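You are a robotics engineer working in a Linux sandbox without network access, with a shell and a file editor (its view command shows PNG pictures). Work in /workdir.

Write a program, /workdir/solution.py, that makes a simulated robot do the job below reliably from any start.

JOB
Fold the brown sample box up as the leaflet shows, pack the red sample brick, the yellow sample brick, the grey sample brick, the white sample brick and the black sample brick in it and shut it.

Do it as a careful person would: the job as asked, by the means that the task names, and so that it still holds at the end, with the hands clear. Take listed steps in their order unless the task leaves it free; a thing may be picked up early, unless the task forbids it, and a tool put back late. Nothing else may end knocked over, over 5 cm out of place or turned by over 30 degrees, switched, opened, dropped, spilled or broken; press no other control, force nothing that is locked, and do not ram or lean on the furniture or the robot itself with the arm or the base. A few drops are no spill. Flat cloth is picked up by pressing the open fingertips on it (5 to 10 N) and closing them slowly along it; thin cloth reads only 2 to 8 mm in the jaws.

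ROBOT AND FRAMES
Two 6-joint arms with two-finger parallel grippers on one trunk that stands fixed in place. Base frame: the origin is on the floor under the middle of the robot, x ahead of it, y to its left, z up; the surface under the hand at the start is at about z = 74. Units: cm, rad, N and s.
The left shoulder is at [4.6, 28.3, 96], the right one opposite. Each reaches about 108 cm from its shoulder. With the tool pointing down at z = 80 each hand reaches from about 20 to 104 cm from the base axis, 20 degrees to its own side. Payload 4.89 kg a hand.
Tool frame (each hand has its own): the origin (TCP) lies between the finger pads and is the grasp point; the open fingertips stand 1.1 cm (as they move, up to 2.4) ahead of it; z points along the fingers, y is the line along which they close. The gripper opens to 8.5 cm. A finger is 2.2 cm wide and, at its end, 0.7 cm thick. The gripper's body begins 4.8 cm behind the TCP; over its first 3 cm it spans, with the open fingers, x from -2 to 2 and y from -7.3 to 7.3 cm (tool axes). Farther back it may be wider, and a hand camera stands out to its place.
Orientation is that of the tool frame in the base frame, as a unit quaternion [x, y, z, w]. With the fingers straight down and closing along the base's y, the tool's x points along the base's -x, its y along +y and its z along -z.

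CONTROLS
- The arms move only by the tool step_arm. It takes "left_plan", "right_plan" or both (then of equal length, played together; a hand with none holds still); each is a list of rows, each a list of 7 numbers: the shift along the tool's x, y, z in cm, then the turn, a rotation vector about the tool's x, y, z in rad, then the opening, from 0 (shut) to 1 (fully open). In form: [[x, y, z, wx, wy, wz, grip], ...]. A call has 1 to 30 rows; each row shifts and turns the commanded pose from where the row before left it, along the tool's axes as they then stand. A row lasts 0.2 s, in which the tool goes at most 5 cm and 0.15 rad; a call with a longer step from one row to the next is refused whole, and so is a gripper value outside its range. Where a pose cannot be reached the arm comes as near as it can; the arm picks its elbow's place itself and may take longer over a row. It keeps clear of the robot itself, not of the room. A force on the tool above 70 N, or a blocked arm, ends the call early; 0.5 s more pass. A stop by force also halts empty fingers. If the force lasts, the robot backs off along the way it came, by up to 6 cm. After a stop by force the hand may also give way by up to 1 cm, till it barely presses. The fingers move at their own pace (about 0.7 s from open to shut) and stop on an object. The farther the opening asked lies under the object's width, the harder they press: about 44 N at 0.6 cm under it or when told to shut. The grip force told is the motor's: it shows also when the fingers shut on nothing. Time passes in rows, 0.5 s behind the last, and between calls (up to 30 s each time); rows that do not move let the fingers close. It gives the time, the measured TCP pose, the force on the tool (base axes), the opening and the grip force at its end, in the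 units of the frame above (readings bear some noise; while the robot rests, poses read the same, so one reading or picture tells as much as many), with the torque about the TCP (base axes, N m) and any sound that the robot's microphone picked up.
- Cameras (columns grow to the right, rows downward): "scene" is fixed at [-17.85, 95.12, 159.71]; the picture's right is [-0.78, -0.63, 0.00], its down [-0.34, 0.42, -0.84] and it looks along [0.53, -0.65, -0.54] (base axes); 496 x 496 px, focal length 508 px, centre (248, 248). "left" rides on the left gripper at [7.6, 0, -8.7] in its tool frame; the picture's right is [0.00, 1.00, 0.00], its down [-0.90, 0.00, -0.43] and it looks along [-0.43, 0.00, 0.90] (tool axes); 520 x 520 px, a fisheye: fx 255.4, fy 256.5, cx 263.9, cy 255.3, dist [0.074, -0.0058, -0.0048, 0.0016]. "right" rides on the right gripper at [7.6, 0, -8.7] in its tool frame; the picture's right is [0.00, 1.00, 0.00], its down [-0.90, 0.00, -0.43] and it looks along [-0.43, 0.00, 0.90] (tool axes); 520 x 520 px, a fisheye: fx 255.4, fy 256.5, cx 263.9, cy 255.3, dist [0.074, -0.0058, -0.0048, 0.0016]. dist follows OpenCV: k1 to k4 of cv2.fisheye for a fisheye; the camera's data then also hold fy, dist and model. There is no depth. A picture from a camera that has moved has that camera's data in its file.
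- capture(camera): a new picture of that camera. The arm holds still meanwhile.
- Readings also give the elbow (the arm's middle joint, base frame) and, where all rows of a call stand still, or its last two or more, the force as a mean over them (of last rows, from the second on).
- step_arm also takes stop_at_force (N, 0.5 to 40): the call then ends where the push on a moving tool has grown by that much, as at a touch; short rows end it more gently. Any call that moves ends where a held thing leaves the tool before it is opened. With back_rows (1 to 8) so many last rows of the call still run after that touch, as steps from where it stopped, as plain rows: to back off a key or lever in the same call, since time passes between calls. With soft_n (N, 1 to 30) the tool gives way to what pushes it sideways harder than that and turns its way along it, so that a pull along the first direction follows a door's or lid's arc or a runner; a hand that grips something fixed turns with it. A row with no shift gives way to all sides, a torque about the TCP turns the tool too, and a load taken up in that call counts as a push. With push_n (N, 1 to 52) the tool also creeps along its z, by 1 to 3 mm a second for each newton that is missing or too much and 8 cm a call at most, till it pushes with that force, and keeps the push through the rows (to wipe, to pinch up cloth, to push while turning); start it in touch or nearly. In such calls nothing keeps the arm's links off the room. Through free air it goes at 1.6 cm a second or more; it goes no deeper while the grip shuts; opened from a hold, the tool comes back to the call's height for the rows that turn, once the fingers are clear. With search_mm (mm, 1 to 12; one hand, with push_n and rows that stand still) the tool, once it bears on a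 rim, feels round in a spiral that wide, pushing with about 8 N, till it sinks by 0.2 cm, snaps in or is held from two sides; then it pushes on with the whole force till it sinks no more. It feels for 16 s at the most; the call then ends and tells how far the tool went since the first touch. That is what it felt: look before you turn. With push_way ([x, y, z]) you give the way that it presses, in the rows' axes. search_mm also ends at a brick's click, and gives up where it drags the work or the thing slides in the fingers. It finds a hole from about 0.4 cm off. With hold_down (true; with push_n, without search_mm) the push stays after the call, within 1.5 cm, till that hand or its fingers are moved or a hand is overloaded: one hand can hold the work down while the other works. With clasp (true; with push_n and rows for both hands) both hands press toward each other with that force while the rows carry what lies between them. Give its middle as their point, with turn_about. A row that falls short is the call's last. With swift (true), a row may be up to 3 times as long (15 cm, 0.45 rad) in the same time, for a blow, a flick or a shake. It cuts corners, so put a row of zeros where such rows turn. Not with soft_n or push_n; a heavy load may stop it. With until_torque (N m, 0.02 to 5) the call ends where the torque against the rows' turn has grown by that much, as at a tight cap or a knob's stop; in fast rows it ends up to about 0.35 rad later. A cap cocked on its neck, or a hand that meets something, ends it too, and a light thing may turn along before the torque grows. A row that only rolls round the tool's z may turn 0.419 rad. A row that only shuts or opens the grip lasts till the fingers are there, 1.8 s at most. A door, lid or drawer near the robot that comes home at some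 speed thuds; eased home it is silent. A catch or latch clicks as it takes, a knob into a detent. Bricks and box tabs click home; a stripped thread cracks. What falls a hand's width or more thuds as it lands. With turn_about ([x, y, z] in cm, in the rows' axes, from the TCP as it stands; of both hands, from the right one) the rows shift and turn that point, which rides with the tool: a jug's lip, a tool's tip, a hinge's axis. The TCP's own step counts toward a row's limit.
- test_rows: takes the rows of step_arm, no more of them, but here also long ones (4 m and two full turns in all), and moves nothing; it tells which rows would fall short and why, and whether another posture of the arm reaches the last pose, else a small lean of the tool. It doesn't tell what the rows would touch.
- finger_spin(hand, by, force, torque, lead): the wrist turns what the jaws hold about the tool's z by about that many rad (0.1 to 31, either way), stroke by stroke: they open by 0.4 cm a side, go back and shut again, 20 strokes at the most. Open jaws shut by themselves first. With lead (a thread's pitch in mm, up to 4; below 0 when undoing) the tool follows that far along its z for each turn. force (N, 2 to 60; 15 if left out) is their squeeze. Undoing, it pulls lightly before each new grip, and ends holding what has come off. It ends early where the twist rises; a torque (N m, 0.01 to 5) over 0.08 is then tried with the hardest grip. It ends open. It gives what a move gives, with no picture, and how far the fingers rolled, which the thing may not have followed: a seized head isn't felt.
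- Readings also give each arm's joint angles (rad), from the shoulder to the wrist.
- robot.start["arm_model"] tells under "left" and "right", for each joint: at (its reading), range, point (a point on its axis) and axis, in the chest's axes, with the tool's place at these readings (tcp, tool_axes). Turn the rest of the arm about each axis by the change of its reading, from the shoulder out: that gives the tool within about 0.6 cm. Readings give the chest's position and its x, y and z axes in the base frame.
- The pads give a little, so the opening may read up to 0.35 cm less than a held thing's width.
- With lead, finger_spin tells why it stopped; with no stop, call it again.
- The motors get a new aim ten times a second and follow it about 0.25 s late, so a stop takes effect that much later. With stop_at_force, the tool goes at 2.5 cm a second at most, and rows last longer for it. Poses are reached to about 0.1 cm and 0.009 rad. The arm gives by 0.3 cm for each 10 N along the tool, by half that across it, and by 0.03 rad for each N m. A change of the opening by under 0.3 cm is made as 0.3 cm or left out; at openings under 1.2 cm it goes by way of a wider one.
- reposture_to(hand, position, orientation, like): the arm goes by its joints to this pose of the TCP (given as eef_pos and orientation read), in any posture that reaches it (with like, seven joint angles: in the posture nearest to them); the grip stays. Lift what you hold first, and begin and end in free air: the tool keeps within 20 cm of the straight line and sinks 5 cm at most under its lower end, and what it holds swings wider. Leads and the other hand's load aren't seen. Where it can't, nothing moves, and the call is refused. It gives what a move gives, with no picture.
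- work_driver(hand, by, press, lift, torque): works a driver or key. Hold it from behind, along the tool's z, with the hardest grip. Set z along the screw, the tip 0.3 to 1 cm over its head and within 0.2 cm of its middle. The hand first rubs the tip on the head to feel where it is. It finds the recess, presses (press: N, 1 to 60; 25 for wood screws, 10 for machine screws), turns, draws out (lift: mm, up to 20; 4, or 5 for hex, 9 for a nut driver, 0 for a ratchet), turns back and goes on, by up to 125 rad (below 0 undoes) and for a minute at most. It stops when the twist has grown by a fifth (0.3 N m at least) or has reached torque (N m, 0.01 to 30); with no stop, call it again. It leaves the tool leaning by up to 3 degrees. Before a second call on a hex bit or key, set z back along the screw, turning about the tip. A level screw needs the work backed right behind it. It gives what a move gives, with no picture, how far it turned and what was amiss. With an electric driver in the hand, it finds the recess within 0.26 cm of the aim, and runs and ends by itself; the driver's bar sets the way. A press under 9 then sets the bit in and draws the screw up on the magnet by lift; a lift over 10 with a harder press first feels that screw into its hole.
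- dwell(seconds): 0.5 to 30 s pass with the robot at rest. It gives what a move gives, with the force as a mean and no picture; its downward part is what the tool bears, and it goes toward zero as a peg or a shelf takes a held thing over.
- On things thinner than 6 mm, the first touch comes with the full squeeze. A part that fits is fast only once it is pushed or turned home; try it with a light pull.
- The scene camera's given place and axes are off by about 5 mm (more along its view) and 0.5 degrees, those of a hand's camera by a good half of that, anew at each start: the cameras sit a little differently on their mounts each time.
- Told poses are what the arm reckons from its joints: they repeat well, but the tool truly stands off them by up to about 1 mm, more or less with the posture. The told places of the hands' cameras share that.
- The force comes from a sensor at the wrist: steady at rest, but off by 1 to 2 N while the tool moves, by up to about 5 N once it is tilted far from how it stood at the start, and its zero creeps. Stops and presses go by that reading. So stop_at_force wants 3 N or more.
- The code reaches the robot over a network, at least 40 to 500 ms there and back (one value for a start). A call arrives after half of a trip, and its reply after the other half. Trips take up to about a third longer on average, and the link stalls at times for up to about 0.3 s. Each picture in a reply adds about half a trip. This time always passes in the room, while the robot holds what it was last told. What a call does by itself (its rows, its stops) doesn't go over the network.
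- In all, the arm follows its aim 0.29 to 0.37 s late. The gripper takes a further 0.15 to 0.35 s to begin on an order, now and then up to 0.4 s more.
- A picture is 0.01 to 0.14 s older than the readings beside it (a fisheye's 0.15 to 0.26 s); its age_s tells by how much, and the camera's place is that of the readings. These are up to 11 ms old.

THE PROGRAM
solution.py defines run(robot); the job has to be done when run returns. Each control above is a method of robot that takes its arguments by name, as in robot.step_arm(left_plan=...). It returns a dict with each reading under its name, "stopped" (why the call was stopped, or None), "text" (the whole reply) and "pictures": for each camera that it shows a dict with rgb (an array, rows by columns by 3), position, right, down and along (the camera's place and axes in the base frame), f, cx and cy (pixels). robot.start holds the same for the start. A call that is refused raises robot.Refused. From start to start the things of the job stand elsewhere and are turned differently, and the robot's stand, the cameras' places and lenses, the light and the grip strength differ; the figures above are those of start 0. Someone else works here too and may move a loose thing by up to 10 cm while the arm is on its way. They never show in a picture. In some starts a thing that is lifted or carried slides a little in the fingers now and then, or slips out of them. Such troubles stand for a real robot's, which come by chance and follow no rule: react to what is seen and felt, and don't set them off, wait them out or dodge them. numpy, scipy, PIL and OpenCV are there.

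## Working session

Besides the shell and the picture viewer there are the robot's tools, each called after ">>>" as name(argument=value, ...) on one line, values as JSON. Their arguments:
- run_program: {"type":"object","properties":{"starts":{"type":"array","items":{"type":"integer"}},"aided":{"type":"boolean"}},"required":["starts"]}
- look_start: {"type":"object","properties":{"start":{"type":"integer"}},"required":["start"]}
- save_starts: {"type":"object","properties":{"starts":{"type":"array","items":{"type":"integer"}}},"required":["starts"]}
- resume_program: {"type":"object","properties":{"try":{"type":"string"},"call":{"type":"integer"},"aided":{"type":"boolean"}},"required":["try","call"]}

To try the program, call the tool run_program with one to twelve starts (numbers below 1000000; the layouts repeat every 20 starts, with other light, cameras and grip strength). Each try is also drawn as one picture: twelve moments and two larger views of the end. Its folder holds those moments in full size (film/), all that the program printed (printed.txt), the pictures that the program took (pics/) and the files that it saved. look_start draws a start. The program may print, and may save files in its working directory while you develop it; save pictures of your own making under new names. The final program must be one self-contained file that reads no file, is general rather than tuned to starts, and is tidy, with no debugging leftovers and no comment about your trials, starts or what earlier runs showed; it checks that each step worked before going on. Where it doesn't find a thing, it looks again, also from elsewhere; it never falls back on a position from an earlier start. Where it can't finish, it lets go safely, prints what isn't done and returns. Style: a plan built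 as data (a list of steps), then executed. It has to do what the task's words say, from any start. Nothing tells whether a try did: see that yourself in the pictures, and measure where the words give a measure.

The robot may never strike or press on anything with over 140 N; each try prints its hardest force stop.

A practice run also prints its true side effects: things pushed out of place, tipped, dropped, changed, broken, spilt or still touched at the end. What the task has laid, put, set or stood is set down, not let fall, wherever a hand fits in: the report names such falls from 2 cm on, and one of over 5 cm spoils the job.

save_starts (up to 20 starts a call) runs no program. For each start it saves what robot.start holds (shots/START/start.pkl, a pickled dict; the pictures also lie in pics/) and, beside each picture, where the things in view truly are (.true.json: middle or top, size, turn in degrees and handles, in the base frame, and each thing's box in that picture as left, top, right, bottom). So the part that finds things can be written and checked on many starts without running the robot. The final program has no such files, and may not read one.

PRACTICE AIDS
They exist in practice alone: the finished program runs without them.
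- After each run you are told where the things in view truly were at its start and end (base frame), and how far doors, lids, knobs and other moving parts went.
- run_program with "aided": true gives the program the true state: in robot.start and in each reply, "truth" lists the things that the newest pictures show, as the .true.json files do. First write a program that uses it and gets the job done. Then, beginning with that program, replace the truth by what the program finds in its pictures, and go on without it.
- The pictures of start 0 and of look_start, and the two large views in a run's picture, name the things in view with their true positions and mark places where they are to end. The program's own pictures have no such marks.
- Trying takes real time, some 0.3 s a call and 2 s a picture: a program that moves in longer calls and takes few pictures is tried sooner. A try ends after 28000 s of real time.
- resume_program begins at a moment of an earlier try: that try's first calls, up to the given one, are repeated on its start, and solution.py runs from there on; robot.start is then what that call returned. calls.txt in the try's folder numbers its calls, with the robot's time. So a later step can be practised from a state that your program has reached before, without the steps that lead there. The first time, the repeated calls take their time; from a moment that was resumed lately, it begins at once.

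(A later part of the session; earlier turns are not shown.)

```bash
cd /workdir && cat src/e_job.py
```

```text
# ------------------------------------------------------------- rehearsals of whole stages, for planning

def start_side(hands, side, holder, v, swing, flip):
    """Folds a side wall wherever the blank lies."""
    press_floor(hands, holder, vec(-3 * side, v, 0), turn(Z, swing) @ (-side * U))
    fold_side(hands, OTHER[holder], side, v, flip)


def move_blank(hands, hand, side, flip, places):
    park(hands, OTHER[hand])
    pinch_side(hands, hand, side, flip)
    carry(hands, hand, places)
    let_go(hands, hand)


def form_tray(hands, place, first_side):
    """All that is done with the box at the work place, up to the packing."""
    hands.scene.box = place
    if hands.scene.room_at(place) < 0:
        raise Trouble('no room for the blank')
    hands.scene.folds[SIDE[first_side] + ' side'] = 84
    start_side(hands, -first_side, SIDE[first_side], 0, 0, first_side)
    for side in (-1, 1):
        for hand in sorted(HANDS, key=lambda name: -hands.aims[name].p[2]):
            park(hands, hand)
        pinch_side(hands, SIDE[-side], -side)
        for end in (-1, 1):
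            fold_ear(hands, SIDE[side], side, end)
    roll_front(hands, 'right', 'left')
    draw_tabs_down(hands, 'right')
    seat_front(hands, 'right')
    raise_back(hands, 'right', 'left', 1)


def fold_wing(hands, side, slant, width=1.85):
    if hands.scene.folds.get(SIDE[side] + ' wing', 0) < 62:
        bend_flange(hands, 'right', side, slant, 130)
    crimp_wing(hands, 'right', side, slant, width)


def work_on_lid(hands, places, side, slant):
    """Takes the box to where a wing is folded; after the right wing the lid is shut there too."""
    if hands.scene.room_at(places[-1]) < 0:
        raise Trouble('no room for the box')
    carry(hands, 'left', places)
    fold_wing(hands, side, slant)
    if side > 0:
        bend_flange(hands, 'right', 0, 60, 115)
        park(hands, 'right')
        let_go(hands, 'left')
        shut_lid(hands, 'right', 'left')


# ----------------------------------------------------------------------------------- the job

WORK_PLACES = [Place(x, y, yaw) for x in (47, 51, 55, 59) for y in range(2, -35, -4) for yaw in (-90, -102, -114)]
WING_PLACES = {
    -1: [Place(x, y, yaw) for yaw in (180, -170) for y in (0, -6, -12, -18) for x in (55, 59, 51)],
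    1: [Place(x, y, yaw) for yaw in (-150, -140) for y in (-11, -16, -21) for x in (47, 50, 53, 56)],
}
SEARCH_SPOTS = [(x, y) for y in (20, -20, 42, -42) for x in (42, 68)]
SLOTS = [Place(u, 0.3, 90) for u in (-6.4, -3.2, 0, 3.2, 6.4)]


class Job:
    """The steps of the job and their checks. Each raises Trouble where something is amiss."""

    def __init__(self, robot):
        self.robot, self.scene = robot, Scene()
        self.hands = Hands(robot, self.scene)
        self.cameras = {hand: Camera() for hand in HANDS}
        self.holding = {}
        self.first_side = self.start_options = self.work_place = self.keep_out = self.slant = None

    # ---- looking

    def capture(self, hand):
        picture = self.hands.call(self.robot.capture, camera=hand)['pictures'][hand]
        return View(picture, self.cameras[hand], self.hands.spheres())

    def look(self, hand, point, heights, yaw=0.0, slants=(0,)):
        """A view of a point from above, or slanted along the yaw, or from as near to that as the hand can get."""
        aside = vec(0, 1 if hand == 'left' else -1, 0)
        rolls = sorted((yaw, yaw + 180), key=lambda roll: -sin(roll) * aside[1] - cos(roll))
        leans = [turn(turn(Z, yaw) @ V, slant) for slant in slants]
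        self.hands.perform(hover, [(hand, vec(*point[:2], 0) + height * lean @ Z + shift * aside, roll, lean)
                                   for height in heights for shift in (0, 5, 11) for lean in leans
                                   for roll in (*rolls, rolls[0] + 60, rolls[0] - 60)], enough=1)
        return self.capture(hand)

    def note_bricks(self, views):
        """Takes in where the views show loose bricks, and gives their names."""
        scene, found = self.scene, {}
        for _, name, brick in sorted((seen for view in views for seen in find_bricks(view, scene)), key=lambda s: s[0]):
            if scene.ground.inside(brick.place.origin) > 0 and scene.ground.clearance(brick.place.origin) > 0:
                found[name] = brick
        scene.bricks.update(found)
        return found

    def see(self, hand, unsure=None, slants=(0,)):
        """Finds the box again; unsure names the creases that may stand at any of the angles given."""
        scene, unsure = self.scene, unsure or {}
        for heights in ((30, 38), (42, 48)):
            view = self.look(hand, np.vstack(scene.solids()).mean(0), heights, scene.box.yaw, slants)
            for search in (False, True):
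                place, folds = scene.box, dict(scene.folds)
                if search:
                    place = search_box([view], folds, place, 14, place.yaw + np.arange(-60, 61, 3))
                for name, angles in unsure.items():
                    folds[name] = search_fold(view, place, folds, name, angles)
                doubts = {name: 10 if name in unsure else 4 for name in folds
                          if name.endswith(('side', 'wing', 'back wall', 'lid', 'flap'))}
                place, folds, agreeing = fit_box([view], place, folds, doubts)
                if agreeing > 20 and misfit(view, box_solids(place, folds), scene.ground) < 12:
                    scene.box = place
                    scene.folds.update({name: folds[name] for name in folds
                                        if name in unsure or name.endswith(('side', 'back wall', 'lid'))})
                    self.note_bricks([view])
                    return view
        raise Trouble('the box does not look as it should')

    def measure(self, hand, name, low, high, angles=range(0, 121, 5), slants=(0,)):
        self.see(hand, {name: angles}, slants)
        if not low <= self.scene.folds[name] <= high:
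            raise Trouble(f'the {name} stands at {self.scene.folds[name]:.0f} degrees')

    def search_for(self, name):
        """Looks from one place after another until a brick is seen."""
        for x, y in SEARCH_SPOTS:
            hand = 'left' if y > 0 else 'right'
            self.free(OTHER[hand])
            if name in self.note_bricks([self.look(hand, (x, y), (40, 48))]):
                return
        raise Trouble(f'the {name} brick is not to be seen')

    def survey(self):
        """Finds the table, what stands on it, the blank and the bricks; the blank shows how the cameras sit."""
        scene, hands, cameras = self.scene, self.hands, list(self.cameras.values())
        first, views = [self.capture(hand) for hand in HANDS], []
        for hand in HANDS:
            hands.rise(hand, 34)
        for hand in sorted(HANDS, key=lambda name: -abs(hands.aims[name].p[1])):
            park(hands, hand)
        for hand, side in zip(HANDS, (1, -1)):
            for x, y, roll in ((52, 38, 90), (52, 10, 90), (48, 8, 0), (70, 14, 0)):
                hands.perform(hover, [(hand, vec(x, y * side, 45), roll * side * flip) for flip in (1, -1)])
                views.append(self.capture(hand))
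            park(hands, hand)
        place = search_box(views, {}, Place(55, 0, 0), 45, range(0, 360, 4))
        scene.box = fit_box(views, place, {}, {}, cameras)[0]
        scene.ground = Ground(first + views, scene.solids())
        self.note_bricks(views)
        for hand in HANDS:
            for yaw in (0, 90):
                views.append(self.look(hand, scene.box.to_base(4 * V), (30 + yaw / 15, 44), scene.box.yaw + yaw))
            park(hands, hand)
        scene.box, _, agreeing = fit_box(views, scene.box, {}, {}, cameras)
        if agreeing < 500 or max(misfit(view, scene.solids(), scene.ground) for view in views) > 25:
            raise Trouble('the views of the blank disagree')

    def check_bricks(self):
        for name in BRICKS:
            if name not in self.scene.bricks:
                self.find_brick(name)

    # ---- holding

    def release(self, hand):
        """Ends a hold, once the other hand is out of the way."""
        if hand in self.holding:
            park(self.hands, OTHER[hand])
            if self.holding.pop(hand) != 'floor':
                let_go(self.hands, hand)
            self.hands.rise(hand, 10)

    def free(self, hand):
        self.release(hand)
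        park(self.hands, hand)

    def hold_side(self, side):
        """Has the hand on that side pinch the side wall, while the other one has just seen the box."""
        holder = SIDE[side]
        if self.holding.get(holder) != 'side':
            self.free(OTHER[holder])
            self.release(holder)
            self.see(holder)
            self.holding[holder] = 'side'
            pinch_side(self.hands, holder, side)
            self.see(OTHER[holder])

    def hold_front(self):
        if self.holding.get('left') != 'front':
            self.free('right')
            self.release('left')
            self.see('left')
            self.holding['left'] = 'front'
            pinch_front(self.hands, 'left')

    def withdraw(self):
        """Sets down what is held, lets go and takes both hands away."""
        hands = self.hands
        for hand in HANDS:
            hands.settle(hand)
            if hand not in self.holding and hands.aims[hand].width < hands.opening(hand) - 0.6:
                hands.play({hand: [shifted(hands.aims[hand], Z * (TABLE - tip_of(hands.aims[hand])[2]))]}, 1,
                           stop_at_force=5)
                hands.grip(hand, hands.opening(hand) + 1)
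        for hand in sorted(HANDS, key=lambda name: (name in self.holding, -hands.aims[name].p[2])):
            self.free(hand)

    # ---- making room

    def plan_start(self):
        """Chooses the side wall to begin with and the work place, and marks the space that this takes."""
        scene, hands = self.scene, self.hands
        for hand in HANDS:
            self.free(hand)
        options = [(side, holder, v, swing, flip) for v, swing in ((0, 0), (0, 40), (0, -40), (4, 0), (-4, 0))
                   for side in (1, -1) for holder in HANDS for flip in (1, -1)]
        bricks, scene.bricks = scene.bricks, {}
        try:
            self.start_options = hands.choose(start_side, options, enough=3)
            self.first_side = side = self.start_options[0]
            places = sorted(WORK_PLACES, key=lambda at: at.distance(scene.box) + 2 * abs(at.x - 52) + abs(at.yaw + 90))
            self.work_place = hands.choose(form_tray, [(place, side) for place in places], enough=1)[0]
            start = hands.rehearse(start_side, *self.start_options)
            swept = start.swept + hands.rehearse(form_tray, self.work_place, side).swept
            for hand in sorted(HANDS, key=lambda name: name == self.start_options[1]):
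                park(start, hand)
            places = start.choose(move_blank, self.carry_options(), enough=1)[-1]
        finally:
            scene.bricks = bricks
        grid, spheres = scene.ground.grid, np.vstack(swept)
        taken = grid.draw([corners for place in [scene.box] + places for corners in box_solids(place, {})])
        taken |= grid.draw([self.work_place.to_base(np.array([(u, v, 0) for u in (-18, 18) for v in (11, 31)]))])
        for x, y, z, radius in spheres[spheres[:, 2] - spheres[:, 3] < TABLE + 2.5]:
            taken |= grid.draw([vec(x, y) + radius * np.array([(1, 1), (1, -1), (-1, 1), (-1, -1)])])
        self.keep_out = grid.distance_to(taken)

    def carry_options(self):
        start, goal = self.scene.box, self.work_place
        spin = wrap(goal.yaw - start.yaw)
        ways = [way(start, goal, turning, middle)
                for middle in (None, (goal.x, goal.y), (goal.x, goal.y - 10), (goal.x - 6, goal.y - 16))
                for turning in ([spin] if abs(spin) < 120 else [spin, spin - np.copysign(360, spin)])]
        return [(hand, self.first_side, flip, places) for places in ways
                for hand in (SIDE[self.first_side], SIDE[-self.first_side]) for flip in (-1, 1)]

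    def bricks_in_the_way(self):
        grid = self.scene.ground.grid
        return [name for name, brick in self.scene.bricks.items()
                if grid.read(self.keep_out, surface([brick.corners()])).min() < 1.2]

    def find_brick(self, name):
        """Looks at a brick from close by, and for it where it is no longer there. Gives the hand that is over it."""
        scene = self.scene
        for _ in range(4):
            if name not in scene.bricks:
                self.search_for(name)
            known = scene.bricks[name].place
            hand = 'left' if known.y > 0 else 'right'
            self.free(OTHER[hand])
            self.release(hand)
            if name not in self.note_bricks([self.look(hand, known.origin, (24, 32, 42), known.yaw + 90)]):
                del scene.bricks[name]
            elif scene.bricks[name].place.distance(known) < 4:
                return hand
        raise Trouble(f'the {name} brick is not to be found')

    def plan_move(self, hand, name, places, axes, side=0):
        """The arguments of move_brick to one of the places, with that hand if it can."""
        fitting = [grasp for jaws in axes for grasp in grasps(self.scene, name, jaws)]
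        options = [(mover, name, grasp, Place(place.x, place.y, place.yaw + spin), side)
                   for mover in (hand, OTHER[hand]) for place in places for grasp in fitting for spin in (0, 180)]
        return self.hands.choose(move_brick, options, enough=3, avoid=self.scene.raised_points(without=name))

    def put_aside(self, name, keep_out, wish=None):
        """Moves a brick to a free spot, as near to the place wished for, or else to its own, as may be."""
        scene, grid, hand = self.scene, self.scene.ground.grid, self.find_brick(name)
        points, old = grid.points(), scene.bricks[name].place
        free, wish = (keep_out > 6) & (scene.ground.to_edge > 7), wish or old
        for other, brick in scene.bricks.items():
            if other != name:
                free &= np.linalg.norm(points - brick.place.origin[:2], axis=-1) > 10.5
        spots = points[free & (points[..., 0] > 32) & (np.linalg.norm(points, axis=-1) < 85)]
        spots = spots[scene.ground.clearance(np.insert(spots, 2, TABLE, axis=1)) > 10]
        costs = np.linalg.norm(spots - wish.origin[:2], axis=-1)
        costs += 30 * ((spots[:, 1] > scene.box.y) != (old.y > scene.box.y))
        places = [Place(*spot, wish.yaw) for spot in spots[np.argsort(costs)][:600:100]]
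        move_brick(self.hands, *self.plan_move(hand, name, places, (U, V)))

    def make_room(self):
        """Moves the bricks aside that lie where the blank or the hands will be."""
        for _ in range(2 * len(BRICKS)):
            for name in self.bricks_in_the_way()[:1]:
                self.put_aside(name, self.keep_out)
        if self.bricks_in_the_way():
            raise Trouble('bricks are still in the way')

    # ---- the tray

    def fold_first_side(self):
        scene = self.scene
        for _ in range(4):
            if self.start_options is None:
                self.plan_start()
            planned = scene.box
            self.make_room()
            side, holder, v, swing, flip = self.start_options
            self.free(OTHER[holder])
            self.see(holder, {SIDE[side] + ' side': range(0, 121, 5)})
            if scene.box.near(planned, 1.5, 4) and not self.bricks_in_the_way():
                press_floor(self.hands, holder, vec(-3 * side, v, 0), turn(Z, swing) @ (-side * U))
                self.holding[holder] = 'floor'
                self.see(OTHER[holder])
                if scene.box.near(planned, 1.5, 4):
                    return fold_side(self.hands, OTHER[holder], side, v, flip)
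            self.start_options = None
        raise Trouble('the blank does not stay where it was seen')

    def check_first_side(self):
        self.measure(OTHER[self.start_options[1]], SIDE[self.first_side] + ' side', 76, 100)

    def bring_to_work_place(self):
        for hand in HANDS:
            self.release(hand)
        self.make_room()
        hand, side, flip, _ = self.hands.choose(move_blank, self.carry_options(), enough=1)
        self.free(OTHER[hand])
        self.see(hand)
        options = [option for option in self.carry_options() if option[0] == hand]
        self.holding[hand] = 'side'
        self.hands.perform(move_blank, options, enough=1)
        del self.holding[hand]
        self.see(hand)

    def check_work_place(self):
        if not self.scene.box.near(self.work_place, 2.5, 7):
            raise Trouble('the blank is not at the work place')

    def fold_second_side(self):
        side = -self.first_side
        self.make_room()
        self.free(SIDE[side])
        self.see(SIDE[-side], {SIDE[side] + ' side': range(0, 121, 5)})
        press_floor(self.hands, SIDE[-side], vec(-3 * side, 0, 0), -side * U)
        self.holding[SIDE[-side]] = 'floor'
        self.see(SIDE[side])
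        fold_side(self.hands, SIDE[side], side, 0, -side)

    def check_second_side(self):
        self.measure(SIDE[-self.first_side], SIDE[-self.first_side] + ' side', 76, 100)

    def fold_ear(self, side, end):
        self.hold_side(-side)
        fold_ear(self.hands, SIDE[side], side, end)

    def check_ear(self, side, end):
        self.measure(SIDE[side], f'{SIDE[side]} {"back" if end > 0 else "front"} ear', 70, 120, range(3, 121, 10))

    def roll_front(self):
        hands = self.hands
        self.hold_side(-1)
        hands.clicks = 0
        roll_front(hands, 'right', 'left')
        self.scene.folds.update({'left side': 90, 'right side': 90})
        for width in (0.6, 0, 0.7):
            draw_tabs_down(hands, 'right', width)
            seat_front(hands, 'right')
            if hands.clicks >= 2:
                return
            hands.move('right', [astride_front(8, 3.2)] * 3 + [astride_front(1.6, 3.2)])
        raise Trouble('the tabs did not click')

    def check_front(self):
        self.see('right')

    def raise_back(self):
        self.hold_side(-1)
        raise_back(self.hands, 'right', 'left', 1)

    def check_back(self):
        self.measure('right', 'back wall', 28, 60, range(0, 91, 4))

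    # ---- packing

    def see_tray(self):
        self.release('left')
        hand = min(HANDS, key=lambda name: np.linalg.norm(self.hands.aims[name].p - self.scene.box.origin))
        self.free(OTHER[hand])
        return self.see(hand)

    def plan_packing(self, name):
        """The slot for a brick and the move there. The row grows outward, so that no brick passes over another."""
        scene, hand = self.scene, self.find_brick(name)
        if scene.in_tray(scene.bricks[name]):
            raise Trouble(f'the {name} brick has fallen into the tray')
        side = scene.side_of(scene.bricks[name])
        free = [slot for slot in SLOTS[::-side] if all(brick.place is not slot for brick in scene.packed.values())]
        slot = free[sum(scene.side_of(brick) == side for brick in scene.bricks.values()) - 1]
        place = Place(*scene.box.to_base(vec(slot.x, slot.y, 0))[:2], scene.box.yaw + slot.yaw)
        return slot, self.plan_move(hand, name, [place], (U,), side)

    def pack(self, last):
        """Packs the bricks up to this one. One that can't go straight to its slot is first laid beside the box."""
        scene, grid = self.scene, self.scene.ground.grid
        self.see_tray()
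        for name in BRICKS[:BRICKS.index(last) + 1]:
            if name not in scene.packed:
                try:
                    slot, move = self.plan_packing(name)
                except Trouble:
                    self.put_aside(name, grid.distance_to(grid.draw(scene.solids())),
                                   Place(scene.box.x, scene.box.y, scene.box.yaw + 90))
                    slot, move = self.plan_packing(name)
                move_brick(self.hands, *move)
                scene.packed[name] = scene.bricks.pop(name)._replace(place=slot)

    def check_packed(self, _):
        scene, view = self.scene, self.see_tray()
        for name in list(scene.packed):
            top = scene.packed_corners(name)[4:]
            points = np.linspace(*np.linspace(top[[0, 3]], top[[1, 2]], 11)[1:-1].swapaxes(0, 1), 11)[[3, 7]]
            kinds = view.read(view.cast(points.reshape(-1, 3))[None])[1]
            if np.isin(kinds, (BRICK_KINDS[name], UNSEEN)).mean() < 0.7:
                scene.bricks[name] = scene.packed.pop(name)._replace(place=Place(*top.mean(0)[:2], scene.box.yaw + 90))
                raise Trouble(f'the {name} brick is not in its place')

    # ---- the lid

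    def place_for_wing(self, side):
        scene = self.scene
        self.hold_front()
        self.free('right')
        options = [(way(scene.box, place, wrap(place.yaw - scene.box.yaw)), side, slant)
                   for place in WING_PLACES[side] for slant in ((40, 48) if side < 0 else (52, 44))]
        places, _, self.slant = self.hands.choose(work_on_lid, options, enough=0.5)
        carry(self.hands, 'left', places)
        self.hands.press('left', -24 * Z, 5, hold_down=True)
        self.see('right')

    def fold_wing(self, side):
        self.place_for_wing(side)
        fold_wing(self.hands, side, self.slant)

    def check_wing(self, side):
        self.measure('right', SIDE[side] + ' wing', 84, 105)

    def fold_flap(self):
        if not self.holding:
            self.place_for_wing(1)
        bend_flange(self.hands, 'right', 0, 60, 115)

    def check_flap(self):
        self.measure('right', 'flap', 45, 80)

    def shut_lid(self):
        self.release('left')
        self.see('right')
        park(self.hands, 'right')
        shut_lid(self.hands, 'right', 'left')

    def check_shut(self):
        self.free('left')
        self.hands.wait(3)
        self.measure('right', 'lid', 86, 100, range(0, 96, 4), slants=(40, -40))


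Step = namedtuple('Step', 'name action check arguments', defaults=(None, ()))

PLAN = [
    Step('find the blank and the bricks', Job.survey, Job.check_bricks),
    Step('fold one side wall up', Job.fold_first_side, Job.check_first_side),
    Step('bring the blank in front of the robot', Job.bring_to_work_place, Job.check_work_place),
    Step('fold the other side wall up', Job.fold_second_side, Job.check_second_side),
    *[Step(f'fold the {SIDE[side]} {end_name} ear in', Job.fold_ear, Job.check_ear, (side, end))
      for side in (-1, 1) for end, end_name in ((-1, 'front'), (1, 'back'))],
    Step('fold the front wall up and over, and click its tabs home', Job.roll_front, Job.check_front),
    Step('fold the back wall up', Job.raise_back, Job.check_back),
    *[Step(f'pack the {name} brick', Job.pack, Job.check_packed, (name,)) for name in BRICKS],
    *[Step(f'fold the {SIDE[side]} wing in', Job.fold_wing, Job.check_wing, (side,)) for side in (-1, 1)],
    Step('fold the flap in', Job.fold_flap, Job.check_flap),
    Step('shut the lid', Job.shut_lid, Job.check_shut),
    Step('take the hands away', Job.withdraw),
]


def attempt(job, step, tries=6):
    """Does a step and checks it; after a failure the hands let go and it is tried again."""
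    for _ in range(tries):
        try:
            step.action(job, *step.arguments)
            if step.check:
                step.check(job, *step.arguments)
            return True
        except (Trouble, job.robot.Refused) as trouble:
            print(f'Could not {step.name}: {trouble}.')
        try:
            job.withdraw()
        except (Trouble, job.robot.Refused) as trouble:
            print(f'Could not take the hands away: {trouble}.')
    return False


def run(robot):
    job = Job(robot)
    for index, step in enumerate(PLAN):
        if not attempt(job, step):
            print('Not done: ' + '; '.join(left.name for left in PLAN[index:]) + '.')
            return
    print('The box is folded, packed and shut.')
```

```bash
cd /workdir && cat dev/log.py dev/drop.py dev/resume.py dev/snap.py dev/x.py tmp/sub.py tmp/vw.py tmp/fake.py; ls runs | tail -20; cat runs/047_start12/log.txt | tail -60
```

```text
# ===== practice-only logging =====
import time as _time, traceback as _tb, pickle as _pk
np.set_printoptions(precision=2, suppress=True, linewidth=220)
SHORT={'right side':'Rs','left side':'Ls','right front ear':'RFe','left front ear':'LFe','right back ear':'RBe','left back ear':'LBe','front wall':'Fw','wall top':'Wt','inner wall':'Iw','back wall':'Bw','lid':'Lid','left lid wing':'Lw','right lid wing':'Rw','lid flap':'Fl','left wing':'Lw','right wing':'Rw','flap':'Fl'}
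class _L:
    f=None; job=None; T={}; now={}; n=0; clock=0; t0=_time.time(); pic=0; fit=None; mis=None
def _log(*a):
    if _L.f is None: _L.f=open('log.txt','w')
    print(f'[{_L.n} {_L.clock:.0f}s]',*a,file=_L.f,flush=True)
def _angles(T): return ' '.join(f"{SHORT[n[17:]]}={t['now']:.0f}" for n,t in sorted(T.items()) if n[17:] in SHORT and abs(t.get('now',0))>0.5)
def _where():
    st=[f for f in _tb.extract_stack() if f.name not in ('play','move','push','press','_where','call','<module>','run','_run','attempt','perform','grip','shift','_see','wrapped') and 'solution' in f.filename]
    return '>'.join(f.name for f in st[-3:])+(f':{st[-1].lineno}' if st else '')
def _module():
    import sys,types
    m=types.ModuleType(__name__); m.__dict__.update(globals()); sys.modules[__name__]=m
class _Robot:
    def __init__(s,r): _module(); s.r=r; s.start=r.start; s.Refused=r.Refused; s.note(r.start)
    def note(s,r):
        _L.clock=r.get('clock',_L.clock)
        if r.get('truth'): _L.now={t['name']:t for t in r['truth']}; _L.T.update(_L.now)
    def __getattr__(s,name):
        def call(**k):
            _L.n+=1
            r=getattr(s.r,name)(**k); s.note(r); job=_L.job; out=''
            if name=='capture': _L.pic+=1; _log('capture',k['camera'],_L.pic,_where()); return r
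            for h in HANDS:
                if h+'_plan' in k or name=='dwell' and h in job.holding:
                    at=Pose(vec(*r[h+'_eef_pos']),Rotation.from_quat(r[h+'_orientation']).as_matrix(),r[h+'_opening']); P=job.scene.box or ROOM
                    out+=f" {h[0]}:{P.from_base(tip_of(at))} F{(P.axes.T@vec(*r[h+'_contact_force'])).round(0)} w{at.width:.2f} r{len(k.get(h+'_plan',[]))}"
            txt=' | '.join(l[:160] for l in r['text'].split('\n') if not l.startswith(('left_','right_','chest','clock','left joints','right joints')))
            _log(_where(),out,*[f'{a}={b:.0f}' for a,b in k.items() if a in('push_n','stop_at_force','seconds')],txt)
            return r
        return call
def _boxerr(place):
    b=_L.now.get('brown sample box')
    return f"err({place.from_base(vec(*b['centre']))[:2]},{wrap(b['yaw']-place.yaw):.1f},t{b['tilt']})" if b else ''
_fit,_mis=fit_box,misfit
def fit_box(views,place,folds,doubts,cameras=()):
    r=_fit(views,place,folds,doubts,cameras)
    _log('  FIT',f'({r[0].x:.2f},{r[0].y:.2f},{r[0].yaw:.1f}) moved({place.from_base(r[0].origin)[:2]},{wrap(r[0].yaw-place.yaw):.1f})',_boxerr(r[0]),f'agree {r[2]:.0f}',' '.join(f'{SHORT[n]}={a:.0f}' for n,a in sorted(r[1].items()) if abs(a)>1.5),'| TRUE',_angles(_L.now),*[c.mount for c in cameras])
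    if len(views)>1: _pk.dump(([(dict(v.picture),np.packbits(v.colours[...,0]>8),list(_L.job.cameras.values()).index(v.camera),v.camera.table) for v in views],_L.T),open(f'cal_{_L.n:03d}.pkl','wb'))
    else:
        v=views[0]; _pk.dump((dict(v.picture,spheres=_L.job.hands.spheres()),v.camera.mount,v.camera.table,(place.x,place.y,place.yaw),folds,doubts,(r[0].x,r[0].y,r[0].yaw),r[1],_L.now),open(f'fit_{_L.n:03d}.pkl','wb'))
    return r
def misfit(view,solids,g):
    r=_mis(view,solids,g); _log('  MISFIT',f'{r:.1f}'); return r
_nb=Job.note_bricks
def note_bricks(self,views):
    r=_nb(self,views); out=[]
    for n,b in r.items():
        t=_L.T.get(n+' sample brick')
        out.append(f"{n}({b.place.x:.1f},{b.place.y:.1f},{b.place.yaw:.0f},h{b.height})"+(f"err({b.place.from_base(vec(*t['centre']))[:2]},{wrap(2*(t['yaw']-b.place.yaw))/2:.0f})" if t else ''))
    if out: _log('  BRICKS',*out)
    return r
Job.note_bricks=note_bricks
_attempt=attempt
def attempt(job,step,*a,**k):
    _L.job=job; _log('=====',step.name)
    try: ok=_attempt(job,step,*a,**k)
    except Exception: _log(_tb.format_exc()); raise
    b=job.scene.box
    if PRINT_STEPS and _L.T: job.robot.capture(camera='scene')
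    if not ok or PRINT_STEPS: print(f"{_L.n} {_L.clock:.0f}s {step.name[:26]}: {'ok' if ok else 'FAILED'}",b and f'({b.x:.0f},{b.y:.0f},{b.yaw:.0f})',_angles(_L.now))
    try: _pk.dump({k:v for k,v in job.__dict__.items() if k not in('robot','hands','scene','cameras')}|{'scene':job.scene.__dict__,'aims':job.hands.aims,'heard':job.hands.clicks,'cameras':job.cameras,'next':PLAN.index(step)+1,'arm_model':job.robot.start['arm_model'],'chest':{k:job.robot.start[k] for k in ('chest position','chest axes')}},open(f'state_{PLAN.index(step):02d}_{_L.n}.pkl','wb'))
    except Exception as e: _log('no state',e)
    return ok and step.name!=STOP_AFTER
_print=print
def print(*a,**k):
    if 'file' not in k: _log('PRINT',*a)
    _print(*a,**k)
PRINT_STEPS=False; STOP_AFTER=None
_run=run
def run(robot):
    _run(_Robot(robot)); print(f'{_L.n} calls, {_L.clock:.0f} s, real {_time.time()-_L.t0:.0f} s;',_angles(_L.T))

# ===== practice-only: let each brick go once while it crosses the tray =====
_play=Hands.play; _DROPPED=set(); _RNG=np.random.default_rng()
def play(self,paths,step,**o):
    if step==3 and self.load and self.load[1] not in _DROPPED and 'brick' in self.load[1]:
        _DROPPED.add(self.load[1]); hand=self.load[0]; box=self.scene.box
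        a,b=self.aims[hand],paths[hand][0]; ua,ub=box.from_base(a.p)[0],box.from_base(b.p)[0]; s=np.sign(ua)
        u=s*_RNG.uniform(s*ub,11); moving=_RNG.random()<0.5; load,self.load=self.load,None
        if moving:
            rows=[r[hand] for r in self.divide({hand:[b]},step)]; k=max(0,int((u-ua)/(ub-ua)*len(rows))-1)
            _play(self,{hand:rows[:k]+[opened(r,7.6) for r in rows[k:]]+[opened(b,7.6)]},5)
        else:
            at=shifted(a,(b.p-a.p)*(u-ua)/(ub-ua)); _play(self,{hand:[at]},step); self.grip(hand,7.6,2)
        self.grip(hand,a.width,2); self.load=load
        self.robot.capture(camera='scene'); t=_L.T.get(load[1].replace(' ',' sample '))
        print('DROP',load[1],f'u={u:.1f} slot={ub:.1f} moving={moving}',t and (box.from_base(vec(*t['centre'])),round(wrap(2*(t['yaw']-box.yaw-90))/2),t['tilt']))
        paths={hand:[self.aims[hand]]}
    return _play(self,paths,step,**o)
Hands.play=play
_nb2=Job.note_bricks
def note_bricks(self,views):
    r=_nb2(self,views)
    if 'back wall' in self.scene.folds and len(views)==1:
        v=views[0]; _pk.dump((dict(v.picture,spheres=self.hands.spheres()),v.camera.mount,v.camera.table,self.scene.box,self.scene.folds,self.scene.packed,r,_L.now),open(f'brk_{_L.n:03d}.pkl','wb'))
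    return r
Job.note_bricks=note_bricks

def run(robot):
    r=_Robot(robot); st=MAKE_STATE(r) if 'MAKE_STATE' in globals() else _pk.load(open(STATE,'rb'))
    r.start=dict(robot.start,arm_model=st.pop('arm_model'),**st.pop('chest')); job=Job(r); _L.job=job
    job.scene.__dict__.update(st.pop('scene')); job.hands.aims=st.pop('aims'); job.hands.clicks=st.pop('heard'); k=st.pop('next'); job.__dict__.update(st)
    _L.n=int(STATE.split('_')[-1][:-4])
    if 'EXPERIMENT' in globals(): return EXPERIMENT(job)
    for step in PLAN[k:]:
        if not attempt(job,step): break
    print(f'{_L.n} calls, {_L.clock:.0f} s, real {_time.time()-_L.t0:.0f} s;',_angles(_L.T))

def snap(job,tag,*cams):
    for c in cams or ('scene',): job.robot.capture(camera=c)
    r=job.hands.reading
    print(tag,_angles(_L.now),_boxerr(job.scene.box),*[f"{h[0]}:{job.hands.felt_tip(h)} F{(job.scene.box.axes.T@vec(*r[h+'_contact_force'])).round(1)} w{r[h+'_opening']}" for h in HANDS])
def here(job,box,holding,left,right,**folds):
    job.scene.box=Place(*box); job.holding=holding; job.scene.folds.update({k.replace('_',' '):v for k,v in folds.items()})
    job.hands.aims={h:opened(job.hands.measured(h),w) for h,w in zip(HANDS,(left,right))}
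STATE='/workdir/runs/041_start0/state_08_316.pkl'
def EXPERIMENT(job):
    hands=job.hands; hand='right'
    at = pose(vec(ROLL_U, FRONT_WALL_V, 1.4), frame(-Z, -V), 3.2)
    hands.reach(hand, shifted(at,4*Z))
    hands.move(hand,[at])
    hands.move(hand,[pose(vec(ROLL_U, FRONT_WALL_V, 1.4), frame(-Z, -V), 0.6)]*4)
    snap(job,f'pinched {hands.clicks}','right')
    for z in (1.0,0.7,0.4,0.1,-0.2):
        hands.move(hand,[pose(vec(ROLL_U, FRONT_WALL_V, z), frame(-Z, -V), 0.6)]*2)
        snap(job,f'down {z} {hands.clicks}','right')
    hands.settle(hand)
    hands.grip(hand,3.2)
    snap(job,f'open {hands.clicks}','right')
    seat_front(hands,hand)
    snap(job,f'seat {hands.clicks}','right')
def sub(f,a,b,n=1):
    f={'a':'src/a_base.py','v':'src/b_vision.py','m':'src/c_motion.py','k':'src/d_skills.py','j':'src/e_job.py'}.get(f,f)
    s=open('/workdir/'+f).read(); assert s.count(a)==n,(f,a,s.count(a)); open('/workdir/'+f,'w').write(s.replace(a,b))
def cut(f,a,b,new):
    f={'a':'src/a_base.py','v':'src/b_vision.py','m':'src/c_motion.py','k':'src/d_skills.py','j':'src/e_job.py'}.get(f,f)
    s=open('/workdir/'+f).read(); assert s.count(a)==1,(a,s.count(a)); i=s.index(a); j=s.index(b,i+1) if b else len(s); open('/workdir/'+f,'w').write(s[:i]+new+s[j:])
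exec(open('/workdir/tmp/lib.py').read())
np.set_printoptions(precision=2,suppress=True,linewidth=200)
def load(f):
    pic,mount,table,p0,folds,doubts,p1,f1,now=pickle.load(open(f,'rb')); c=Camera(); c.mount=mount; c.table=table
    return View(pic,c,pic['spheres']),Place(*p0),folds,Place(*p1),f1,now
def loadcal(f):
    pics,T=pickle.load(open(f,'rb')); cams=[Camera(),Camera()]; vs=[]
    for p,m,k,t in pics:
        cams[k].table=t; v=View(p,cams[k],np.zeros((0,4))); v.colours[np.unpackbits(m)[:520*520].reshape(520,520)>0]=9; vs.append(v)
    return vs,cams,T
PAL=np.array([(0,120,0),(190,130,60),(150,150,150),(255,255,0),(255,0,0),(0,0,0)],np.uint8)
def show(v,p,f,half=34,cell=0.17):
    g=Grid(p.to_base(4*V),half,cell); col,k=v.read(g.points()); c=PAL[k]
    sh=g.draw([v.cast(s) for s in box_solids(p,f)]); c[cv2.morphologyEx(sh,cv2.MORPH_GRADIENT,np.ones((2,2)))>0]=(255,255,255)
    a,b,_=np.float32(v.pixels(v.rays(g.points()))); rgb=cv2.remap(v.picture['rgb'],a,b,cv2.INTER_LINEAR)
    return np.vstack([rgb[::-1,::-1],c[::-1,::-1]])
def save(ims): cv2.imwrite('/workdir/tmp/m.png',np.hstack(ims)[...,::-1])
"""Offline dry run: kinematic fake robot + ray-cast pictures of the believed box, true bricks, leaflet and table."""
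import sys,pickle,json,time,glob,traceback
G={}; exec(compile(''.join(open(f'/workdir/src/{f}.py').read() for f in 'a_base b_vision c_motion d_skills e_job'.split()),'solution.py','exec'),G); globals().update({k:v for k,v in G.items() if k[0]!='_'})
np.set_printoptions(precision=2,suppress=True,linewidth=200)
def truth(i):
    T={}
    for f in glob.glob(f'/workdir/shots/{i}/pics/*.true.json'):
        t=json.load(open(f)); T.update({x['name']:x for x in (t['things'] if isinstance(t,dict) else t)})
    return T
def table_of(s):
    vs=[View(s['pictures'][h],Camera(),np.zeros((0,4))) for h in HANDS]; g=Grid((60,0),vec(60,100),0.5)
    bare=np.any([v.read(g.points())[1]==GREEN for v in vs],axis=0).astype(np.uint8); bare=cv2.morphologyEx(bare,cv2.MORPH_OPEN,g.disc(2))
    (cx,cy),(a,b),t=cv2.minAreaRect(g.points()[bare>0].astype(np.float32))
    if abs(wrap(2*t))>90: a,b,t=b,a,t-90
    t=wrap(2*t)/2; far=Place(cx,cy,t).to_base(vec(a/2,0,0)); P=Place(far[0],far[1],t)
    return P.to_base(np.array([(-73,-b/2,0),(0,-b/2,0),(0,b/2,0),(-73,b/2,0)]))
BASE=np.log(vec(95,118,98)+4)
def col(h,l): return tuple(map(float,np.exp(BASE+vec(h[0],0,h[1])+l-(h[0]+h[1])/3)-4))
COL={'table':col((0,0),0),'card':col(HUES[1],.23),'red':col(HUES[5],-.1),'yellow':col(HUES[4],.35),'grey':col((.2,.19),0),'white':col((.22,.08),.62),'black':col((.22,.15),-.6),'off':col((.25,.1),.2)}
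LEAF={8:(82,47),9:(74,41),10:(80,47),11:(79,32),14:(85,31),15:(94,35),16:(86,34),18:(77,38)}
class Fake:
    class Refused(Exception): pass
    def __init__(s,i):
        s.start=pickle.load(open(f'/workdir/shots/{i}/start.pkl','rb')); T=truth(i); s.T=T; s.table=table_of(s.start)
        s.pose={h:Pose(vec(*s.start[h+'_eef_pos']),Rotation.from_quat(s.start[h+'_orientation']).as_matrix(),8.5) for h in HANDS}
        b=T['brown sample box']; s.box0=Place(*b['centre'][:2],b['yaw']); s.moved=False
        s.bricks={n:Brick(Place(*T[n+' sample brick']['centre'][:2],T[n+' sample brick']['yaw']),3,1.9) for n in BRICKS}
        L=T.get('leaflet') or dict(centre=LEAF.get(i,(82,42)),yaw=-90); s.leaf=Place(*L['centre'][:2],L['yaw']).to_base(np.array([(u,v,z) for u in (-21,21) for v,z in ((-9.65,0),(9.65,0),(0,26.5))]))
        s.across=0; s.held={}; s.clock=0; s.calls=0; s.pics=0; s.job=None; s.moves=0; s.low=99; s.arms={h:Arm(s.start['arm_model'][h],s.start) for h in HANDS}
        s.leafpts=cKDTree(np.vstack([np.linspace(np.linspace(s.leaf[k],s.leaf[k+3],30),np.linspace(s.leaf[2],s.leaf[5],30),20).reshape(-1,3) for k in (0,1)]))
        s.start=dict(s.start,pictures={h:s.render(h) for h in HANDS})
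    def reply(s,text=''):
        r={'stopped':None,'text':text,'clock':s.clock}
        for h,a in s.pose.items(): r.update({h+'_eef_pos':a.p,h+'_orientation':Rotation.from_matrix(a.R).as_quat(),h+'_opening':s.span-0.1 if h in s.held else a.width or (0.93 if s.job and s.job.holding.get(h)=='front' else 0.28),h+'_contact_force':[0,0,0],h+'_joint angles':np.insert(s.arms[h].inverse(a),2,0)})
        return r
    def step_arm(s,left_plan=None,right_plan=None,**kw):
        s.calls+=1
        for h,plan in (('left',left_plan),('right',right_plan)):
            if not plan: continue
            assert len(plan)<=30; s.clock+=0.2*len(plan)+0.8
            for r in plan:
                assert np.linalg.norm(r[:3])<=5 and np.linalg.norm(r[3:6])<=0.15 and 0<=r[6]<=1,r
                a=s.pose[h]; a=s.pose[h]=Pose(a.p+a.R@r[:3],a.R@Rotation.from_rotvec(r[3:6]).as_matrix(),r[6]*8.5)
                q=s.arms[h].inverse(a); assert q is not None and s.arms[h].slack(q)>-0.0,('joint',h,q)
                sp=np.vstack([hand_spheres(a),s.arms[h].spheres(a,q)]); s.low=min(s.low,np.min(s.leafpts.query(sp[:,:3])[0]-sp[:,3]))
                if h in s.held:
                    s.bricks[s.held[h]]=Brick(Place(*a.p[:2],np.degrees(np.arctan2(a.R[1,1],a.R[0,1]))+90*(s.span<4)),3,1.9)
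                    if a.width>s.span: del s.held[h]
                elif min(abs(a.width-5.2),abs(a.width-1.8))<0.01 and a.p[2]<77.5:
                    for n,b in s.bricks.items():
                        if np.linalg.norm(b.place.origin[:2]-a.p[:2])<1: s.held[h]=n; s.moves+=1; s.span=a.width+1.2; s.across+=s.span<4
        return s.reply('heard: click, click' if kw.get('push_n')==22 and kw['push_way'][2]>0.9 else '')
    def dwell(s,seconds): s.clock+=seconds; return s.reply()
    def render(s,h):
        a=s.pose[h]; p=dict(s.start['pictures'][h]); p.update(position=a.p+a.R@LENS,right=a.R@V,down=a.R@unit(vec(-.9016,0,-.4326)),along=a.R@unit(vec(-.4326,0,.9016)))
        if not hasattr(s,'ray'):
            q=np.dstack(np.indices((520,520))[::-1]).reshape(-1,1,2).astype(float); xy=(q[:,0]-(p['cx'],p['cy']))/(p['f'],p['fy']); td=np.linalg.norm(xy,axis=1)+1e-9
            t=np.linspace(0,1.4,500); th=np.interp(td,t*np.polyval([*p['dist'][::-1],1],t*t),t); s.ray=np.column_stack([xy/td[:,None]*np.sin(th)[:,None],np.cos(th)])
        p['rgb']=np.zeros((520,520,3),np.uint8); v=View(p,Camera(),np.zeros((0,4))); g=Grid(p['position'],90,0.1); im=np.zeros(g.shape+(3,),np.uint8); im[:]=COL['off']
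        def draw(P,c): cv2.fillConvexPoly(im,cv2.convexHull(np.rint((np.clip(v.cast(P),-500,500)-g.low)[:,::-1]/g.cell*16).astype(np.int32)),COL[c],shift=4)
        draw(s.table,'table'); sc=s.job.scene if s.job else None
        if sc and sc.folds and any(f>30 for f in sc.folds.values()): s.moved=True
        for P in (sc.solids() if s.moved else box_solids(s.box0,{})): draw(P,'card')
        if not(sc and sc.folds.get('lid',0)>50):
            for n,b in s.bricks.items(): draw(b.corners(),n)
        draw(s.leaf,'white')
        d=s.ray@np.column_stack([p['right'],p['down'],p['along']]).T; ok=d[:,2]<-0.05; Q=(p['position'][:2]+d[:,:2]*((TABLE-p['position'][2])/np.minimum(d[:,2],-0.05))[:,None]-g.low)/g.cell
        Q=Q.reshape(520,520,2).astype(np.float32); rgb=cv2.remap(im,Q[...,1],Q[...,0],cv2.INTER_LINEAR); rgb[~ok.reshape(520,520)]=0
        for poly in ([(185,295),(120,350),(30,480),(180,520),(175,350)],[(350,295),(415,350),(505,480),(355,520),(360,350)],[(170,420),(370,420),(370,520),(170,520)]): cv2.fillPoly(rgb,[np.array(poly)],(25,24,25))
        p['rgb']=rgb; return p
    def capture(s,camera): s.pics+=1; return dict(s.reply(),pictures={camera:s.render(camera)})
def dry(i,verbose=False):
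    r=Fake(i); job=r.job=Job(r); t0=time.time(); info=[]
    for st in PLAN:
        t1=time.time()
        try:
            st.action(job,*st.arguments)
            if st.check: st.check(job,*st.arguments)
        except Exception as e:
            print(i,'FAIL',st.name,repr(e)); tb=traceback.extract_tb(e.__traceback__); print('   ',[(f.name,f.lineno) for f in tb][1:]); pickle.dump(1,open('/dev/null','wb')); return r,job
        b=job.scene.box
        if 'bring' in st.name or 'wing' in st.name: info.append(f'({b.x:.0f},{b.y:.0f},{b.yaw:.0f})')
        if verbose: print(st.name,f'{r.clock:.0f}s cpu {time.time()-t1:.1f}')
    print(i,'ok',job.start_options,*info,f'aside {r.moves-5}/{r.across} leaf {r.low:.1f} sim {r.clock:.0f}s calls {r.calls} pics {r.pics} cpu {time.time()-t0:.0f}'); return r,job
if __name__=='__main__':
    for i in map(int,sys.argv[1:]): dry(i,len(sys.argv)==2)
043_start0
044_start0
045_start0
046_start0
046_start1
046_start10
046_start14
046_start15
046_start2
046_start4
046_start7
047_start12
047_start13
047_start16
047_start18
047_start19
047_start5
047_start6
047_start8
047_start9
[596 1059s] put_aside>move_brick>reach:769  r:[  0.79 -14.08  10.2 ] F[ 1. -1. -0.] w8.51 r24 
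[597 1060s] put_aside>move_brick>reach:771  r:[  0.83 -14.08   4.42] F[ 0. -0.  0.] w8.51 r2 
[598 1062s] pack>put_aside>move_brick:1150  r:[  0.82 -14.1    1.99] F[ 0. -0.  0.] w8.51 r1 stop_at_force=8 
[599 1064s] pack>put_aside>move_brick:1152  r:[  0.82 -14.1    1.3 ] F[ 1. -1.  1.] w6.35 r4 
[600 1065s] move_brick>reach>rise:757  r:[  0.82 -14.06   4.3 ] F[ 0. -0. -1.] w6.35 r1 
[601 1071s] put_aside>move_brick>reach:769  r:[  0.37 -14.21   4.38] F[ 1. -1. -0.] w6.35 r26 
[602 1072s] put_aside>move_brick>reach:771  r:[  0.46 -14.19   3.85] F[ 0. -0. -1.] w6.35 r1 
[603 1074s] pack>put_aside>move_brick:1170  r:[  0.46 -14.16   1.3 ] F[ 0. -1.  1.] w6.35 r1 stop_at_force=5 stopped in row 1 (right hand): the force on the tool changed by as much as was asked; the commanded pose now lies on the row's line, as far along as the tool go
[604 1076s] pack>put_aside>move_brick:1173  r:[  0.46 -14.16   1.6 ] F[ 0. -1.  0.] w7.40 r3 
[605 1077s] put_aside>move_brick>rise:757  r:[  0.45 -14.15   7.99] F[ 0.  0. -1.] w7.40 r2 
[606 1078s] hover>reach>rise:757  r:[  0.45 -14.17   9.95] F[ 1. -0.  0.] w7.40 r1 
[607 1079s] look>hover>reach:769  r:[  8.05 -14.15  13.85] F[ 1. -0.  0.] w7.40 r2 
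[608 1080s] look>hover>reach:771  r:[  8.05 -14.14  13.72] F[ 0. -1.  0.] w7.40 r1 
[609 1081s] find_brick>look>hover:892  r:[  8.05 -14.15  13.73] F[ 1. -0.  0.] w7.40 r2 
[610 1081s] capture right 72 find_brick>look>capture:1357
[610 1081s]   BRICKS white(37.1,-2.9,0,h1.9)err([-0.12  0.23],-1)
[610 1081s] PRINT Could not pack the white brick: the arms have no room to move brick.
[611 1084s] park>reach>rise:757  r:[  7.99 -14.3   24.  ] F[ 1. -0. -0.] w7.40 r3 
[612 1088s] free>park>reach:769  r:[37.81 -6.66 34.07] F[ 0. -1.  0.] w7.40 r20 
[613 1090s] free>park>reach:771  r:[37.86 -6.77 33.97] F[ 1. -1.  0.] w7.40 r1 
[614 1094s] look>hover>reach:769  r:[ 7.68  3.56 19.64] F[ 0. -1. -0.] w7.40 r18 
[615 1095s] look>hover>reach:771  r:[ 7.59  3.55 19.75] F[ 1. -0.  0.] w7.40 r1 
[616 1096s] see>look>hover:892  r:[ 7.6   3.55 19.76] F[ 1. -0.  0.] w7.40 r2 
[617 1096s] capture right 73 see>look>capture:1357
[617 1096s]   FIT (51.19,-2.20,-90.6) moved([-0.04  0.02],-0.0) err([-0.1  -0.09],0.6,t0) agree 128 Bw=36 Fw=89 Iw=95 LBe=93 LFe=93 Ls=92 RBe=93 RFe=93 Rs=90 Wt=84 | TRUE Bw=37 Fw=89 Iw=93 RBe=93 Rw=-1 Rs=89 Wt=86
[617 1096s]   MISFIT 0.0
[617 1096s]   BRICKS white(36.8,-2.9,179,h1.9)err([-0.15 -0.17],-0)
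[618 1099s] look>hover>reach:769  r:[  8.43 -14.29  13.82] F[ 1. -0.  0.] w7.40 r8 
[619 1100s] look>hover>reach:771  r:[  8.35 -14.43  13.8 ] F[1. 1. 0.] w7.40 r1 
[620 1101s] find_brick>look>hover:892  r:[  8.35 -14.42  13.8 ] F[0. 1. 0.] w7.40 r2 
[621 1101s] capture right 74 find_brick>look>capture:1357
[621 1101s]   BRICKS white(37.1,-2.9,0,h1.9)err([-0.07  0.2 ],-1)
[622 1103s] look>hover>reach:769  r:[  8.49 -14.06  13.72] F[ 0. -0.  0.] w7.40 r1 
[623 1104s] look>hover>reach:771  r:[  8.45 -13.93  13.82] F[ 0. -0. -0.] w7.40 r1 
[624 1105s] find_brick>look>hover:892  r:[  8.46 -13.94  13.81] F[ 0. -0.  0.] w7.40 r2 
[625 1105s] capture right 75 find_brick>look>capture:1357
[625 1105s]   BRICKS white(37.1,-3.0,179,h1.9)err([ 0.12 -0.26],0)
[626 1111s] put_aside>move_brick>reach:769  r:[  0.9  -14.15  10.06] F[ 0. -0.  0.] w8.48 r24 
[627 1112s] put_aside>move_brick>reach:771  r:[  0.92 -14.08   4.4 ] F[-0. -0. -0.] w8.48 r2 
[628 1114s] pack>put_aside>move_brick:1150  r:[  0.93 -14.08   2.03] F[ 1. -1. -0.] w8.48 r1 stop_at_force=8 
[629 1116s] pack>put_aside>move_brick:1152  r:[  0.92 -14.07   1.21] F[ 0. -1.  0.] w6.35 r4 
[630 1117s] move_brick>reach>rise:757  r:[  0.92 -14.06   4.33] F[-0.  0. -1.] w6.35 r1 
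[631 1123s] put_aside>move_brick>reach:769  r:[  0.4  -14.19   4.37] F[ 1. -0. -0.] w6.35 r26 
[632 1124s] put_aside>move_brick>reach:771  r:[  0.55 -14.27   3.84] F[ 0. -1.  1.] w6.35 r1 
[633 1126s] pack>put_aside>move_brick:1170  r:[  0.53 -14.21   1.2 ] F[ 1. -1.  1.] w6.35 r1 stop_at_force=5 stopped in row 1 (right hand): the force on the tool changed by as much as was asked; the commanded pose now lies on the row's line, as far along as the tool go
[634 1128s] pack>put_aside>move_brick:1173  r:[  0.53 -14.21   1.5 ] F[ 1. -1.  0.] w7.40 r3 
[635 1129s] put_aside>move_brick>rise:757  r:[  0.5  -14.22   8.02] F[ 1. -0. -0.] w7.40 r2 
[636 1130s] hover>reach>rise:757  r:[  0.52 -14.21  10.03] F[ 0. -1.  0.] w7.40 r1 
[637 1131s] look>hover>reach:769  r:[  8.18 -14.23  13.75] F[-0. -0. -0.] w7.40 r2 
[638 1132s] look>hover>reach:771  r:[  8.09 -14.27  13.76] F[ 0. -1.  0.] w7.40 r1 
[639 1133s] find_brick>look>hover:892  r:[  8.09 -14.27  13.76] F[ 0. -1.  0.] w7.40 r2 
[640 1133s] capture right 76 find_brick>look>capture:1357
[640 1133s]   BRICKS white(37.0,-3.0,-1,h1.9)err([-0.03  0.16],0)
[640 1133s] PRINT Could not pack the white brick: the arms have no room to move brick.
[641 1136s] park>reach>rise:757  r:[  8.08 -14.21  24.04] F[ 0. -1.  0.] w7.40 r3 
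[642 1140s] free>park>reach:769  r:[37.8  -6.74 33.95] F[-0.  0.  0.] w7.40 r20 
[643 1141s] free>park>reach:771  r:[37.9  -6.75 33.94] F[ 0. -1.  0.] w7.40 r1 
[643 1141s] PRINT 643 1141s pack the white brick: FAILED (51,-2,-91) Rs=89
[643 1141s] PRINT Not done: pack the white brick; pack the black brick; fold the left wing in; fold the right wing in; fold the flap in; shut the lid; take the hands away.
[643 1141s] PRINT 643 calls, 1141 s, real 1853 s; Bw=37 Fw=89 Iw=93 LBe=96 LFe=90 Lw=1 Ls=90 RBe=93 RFe=90 Rw=-1 Rs=89 Wt=86
```

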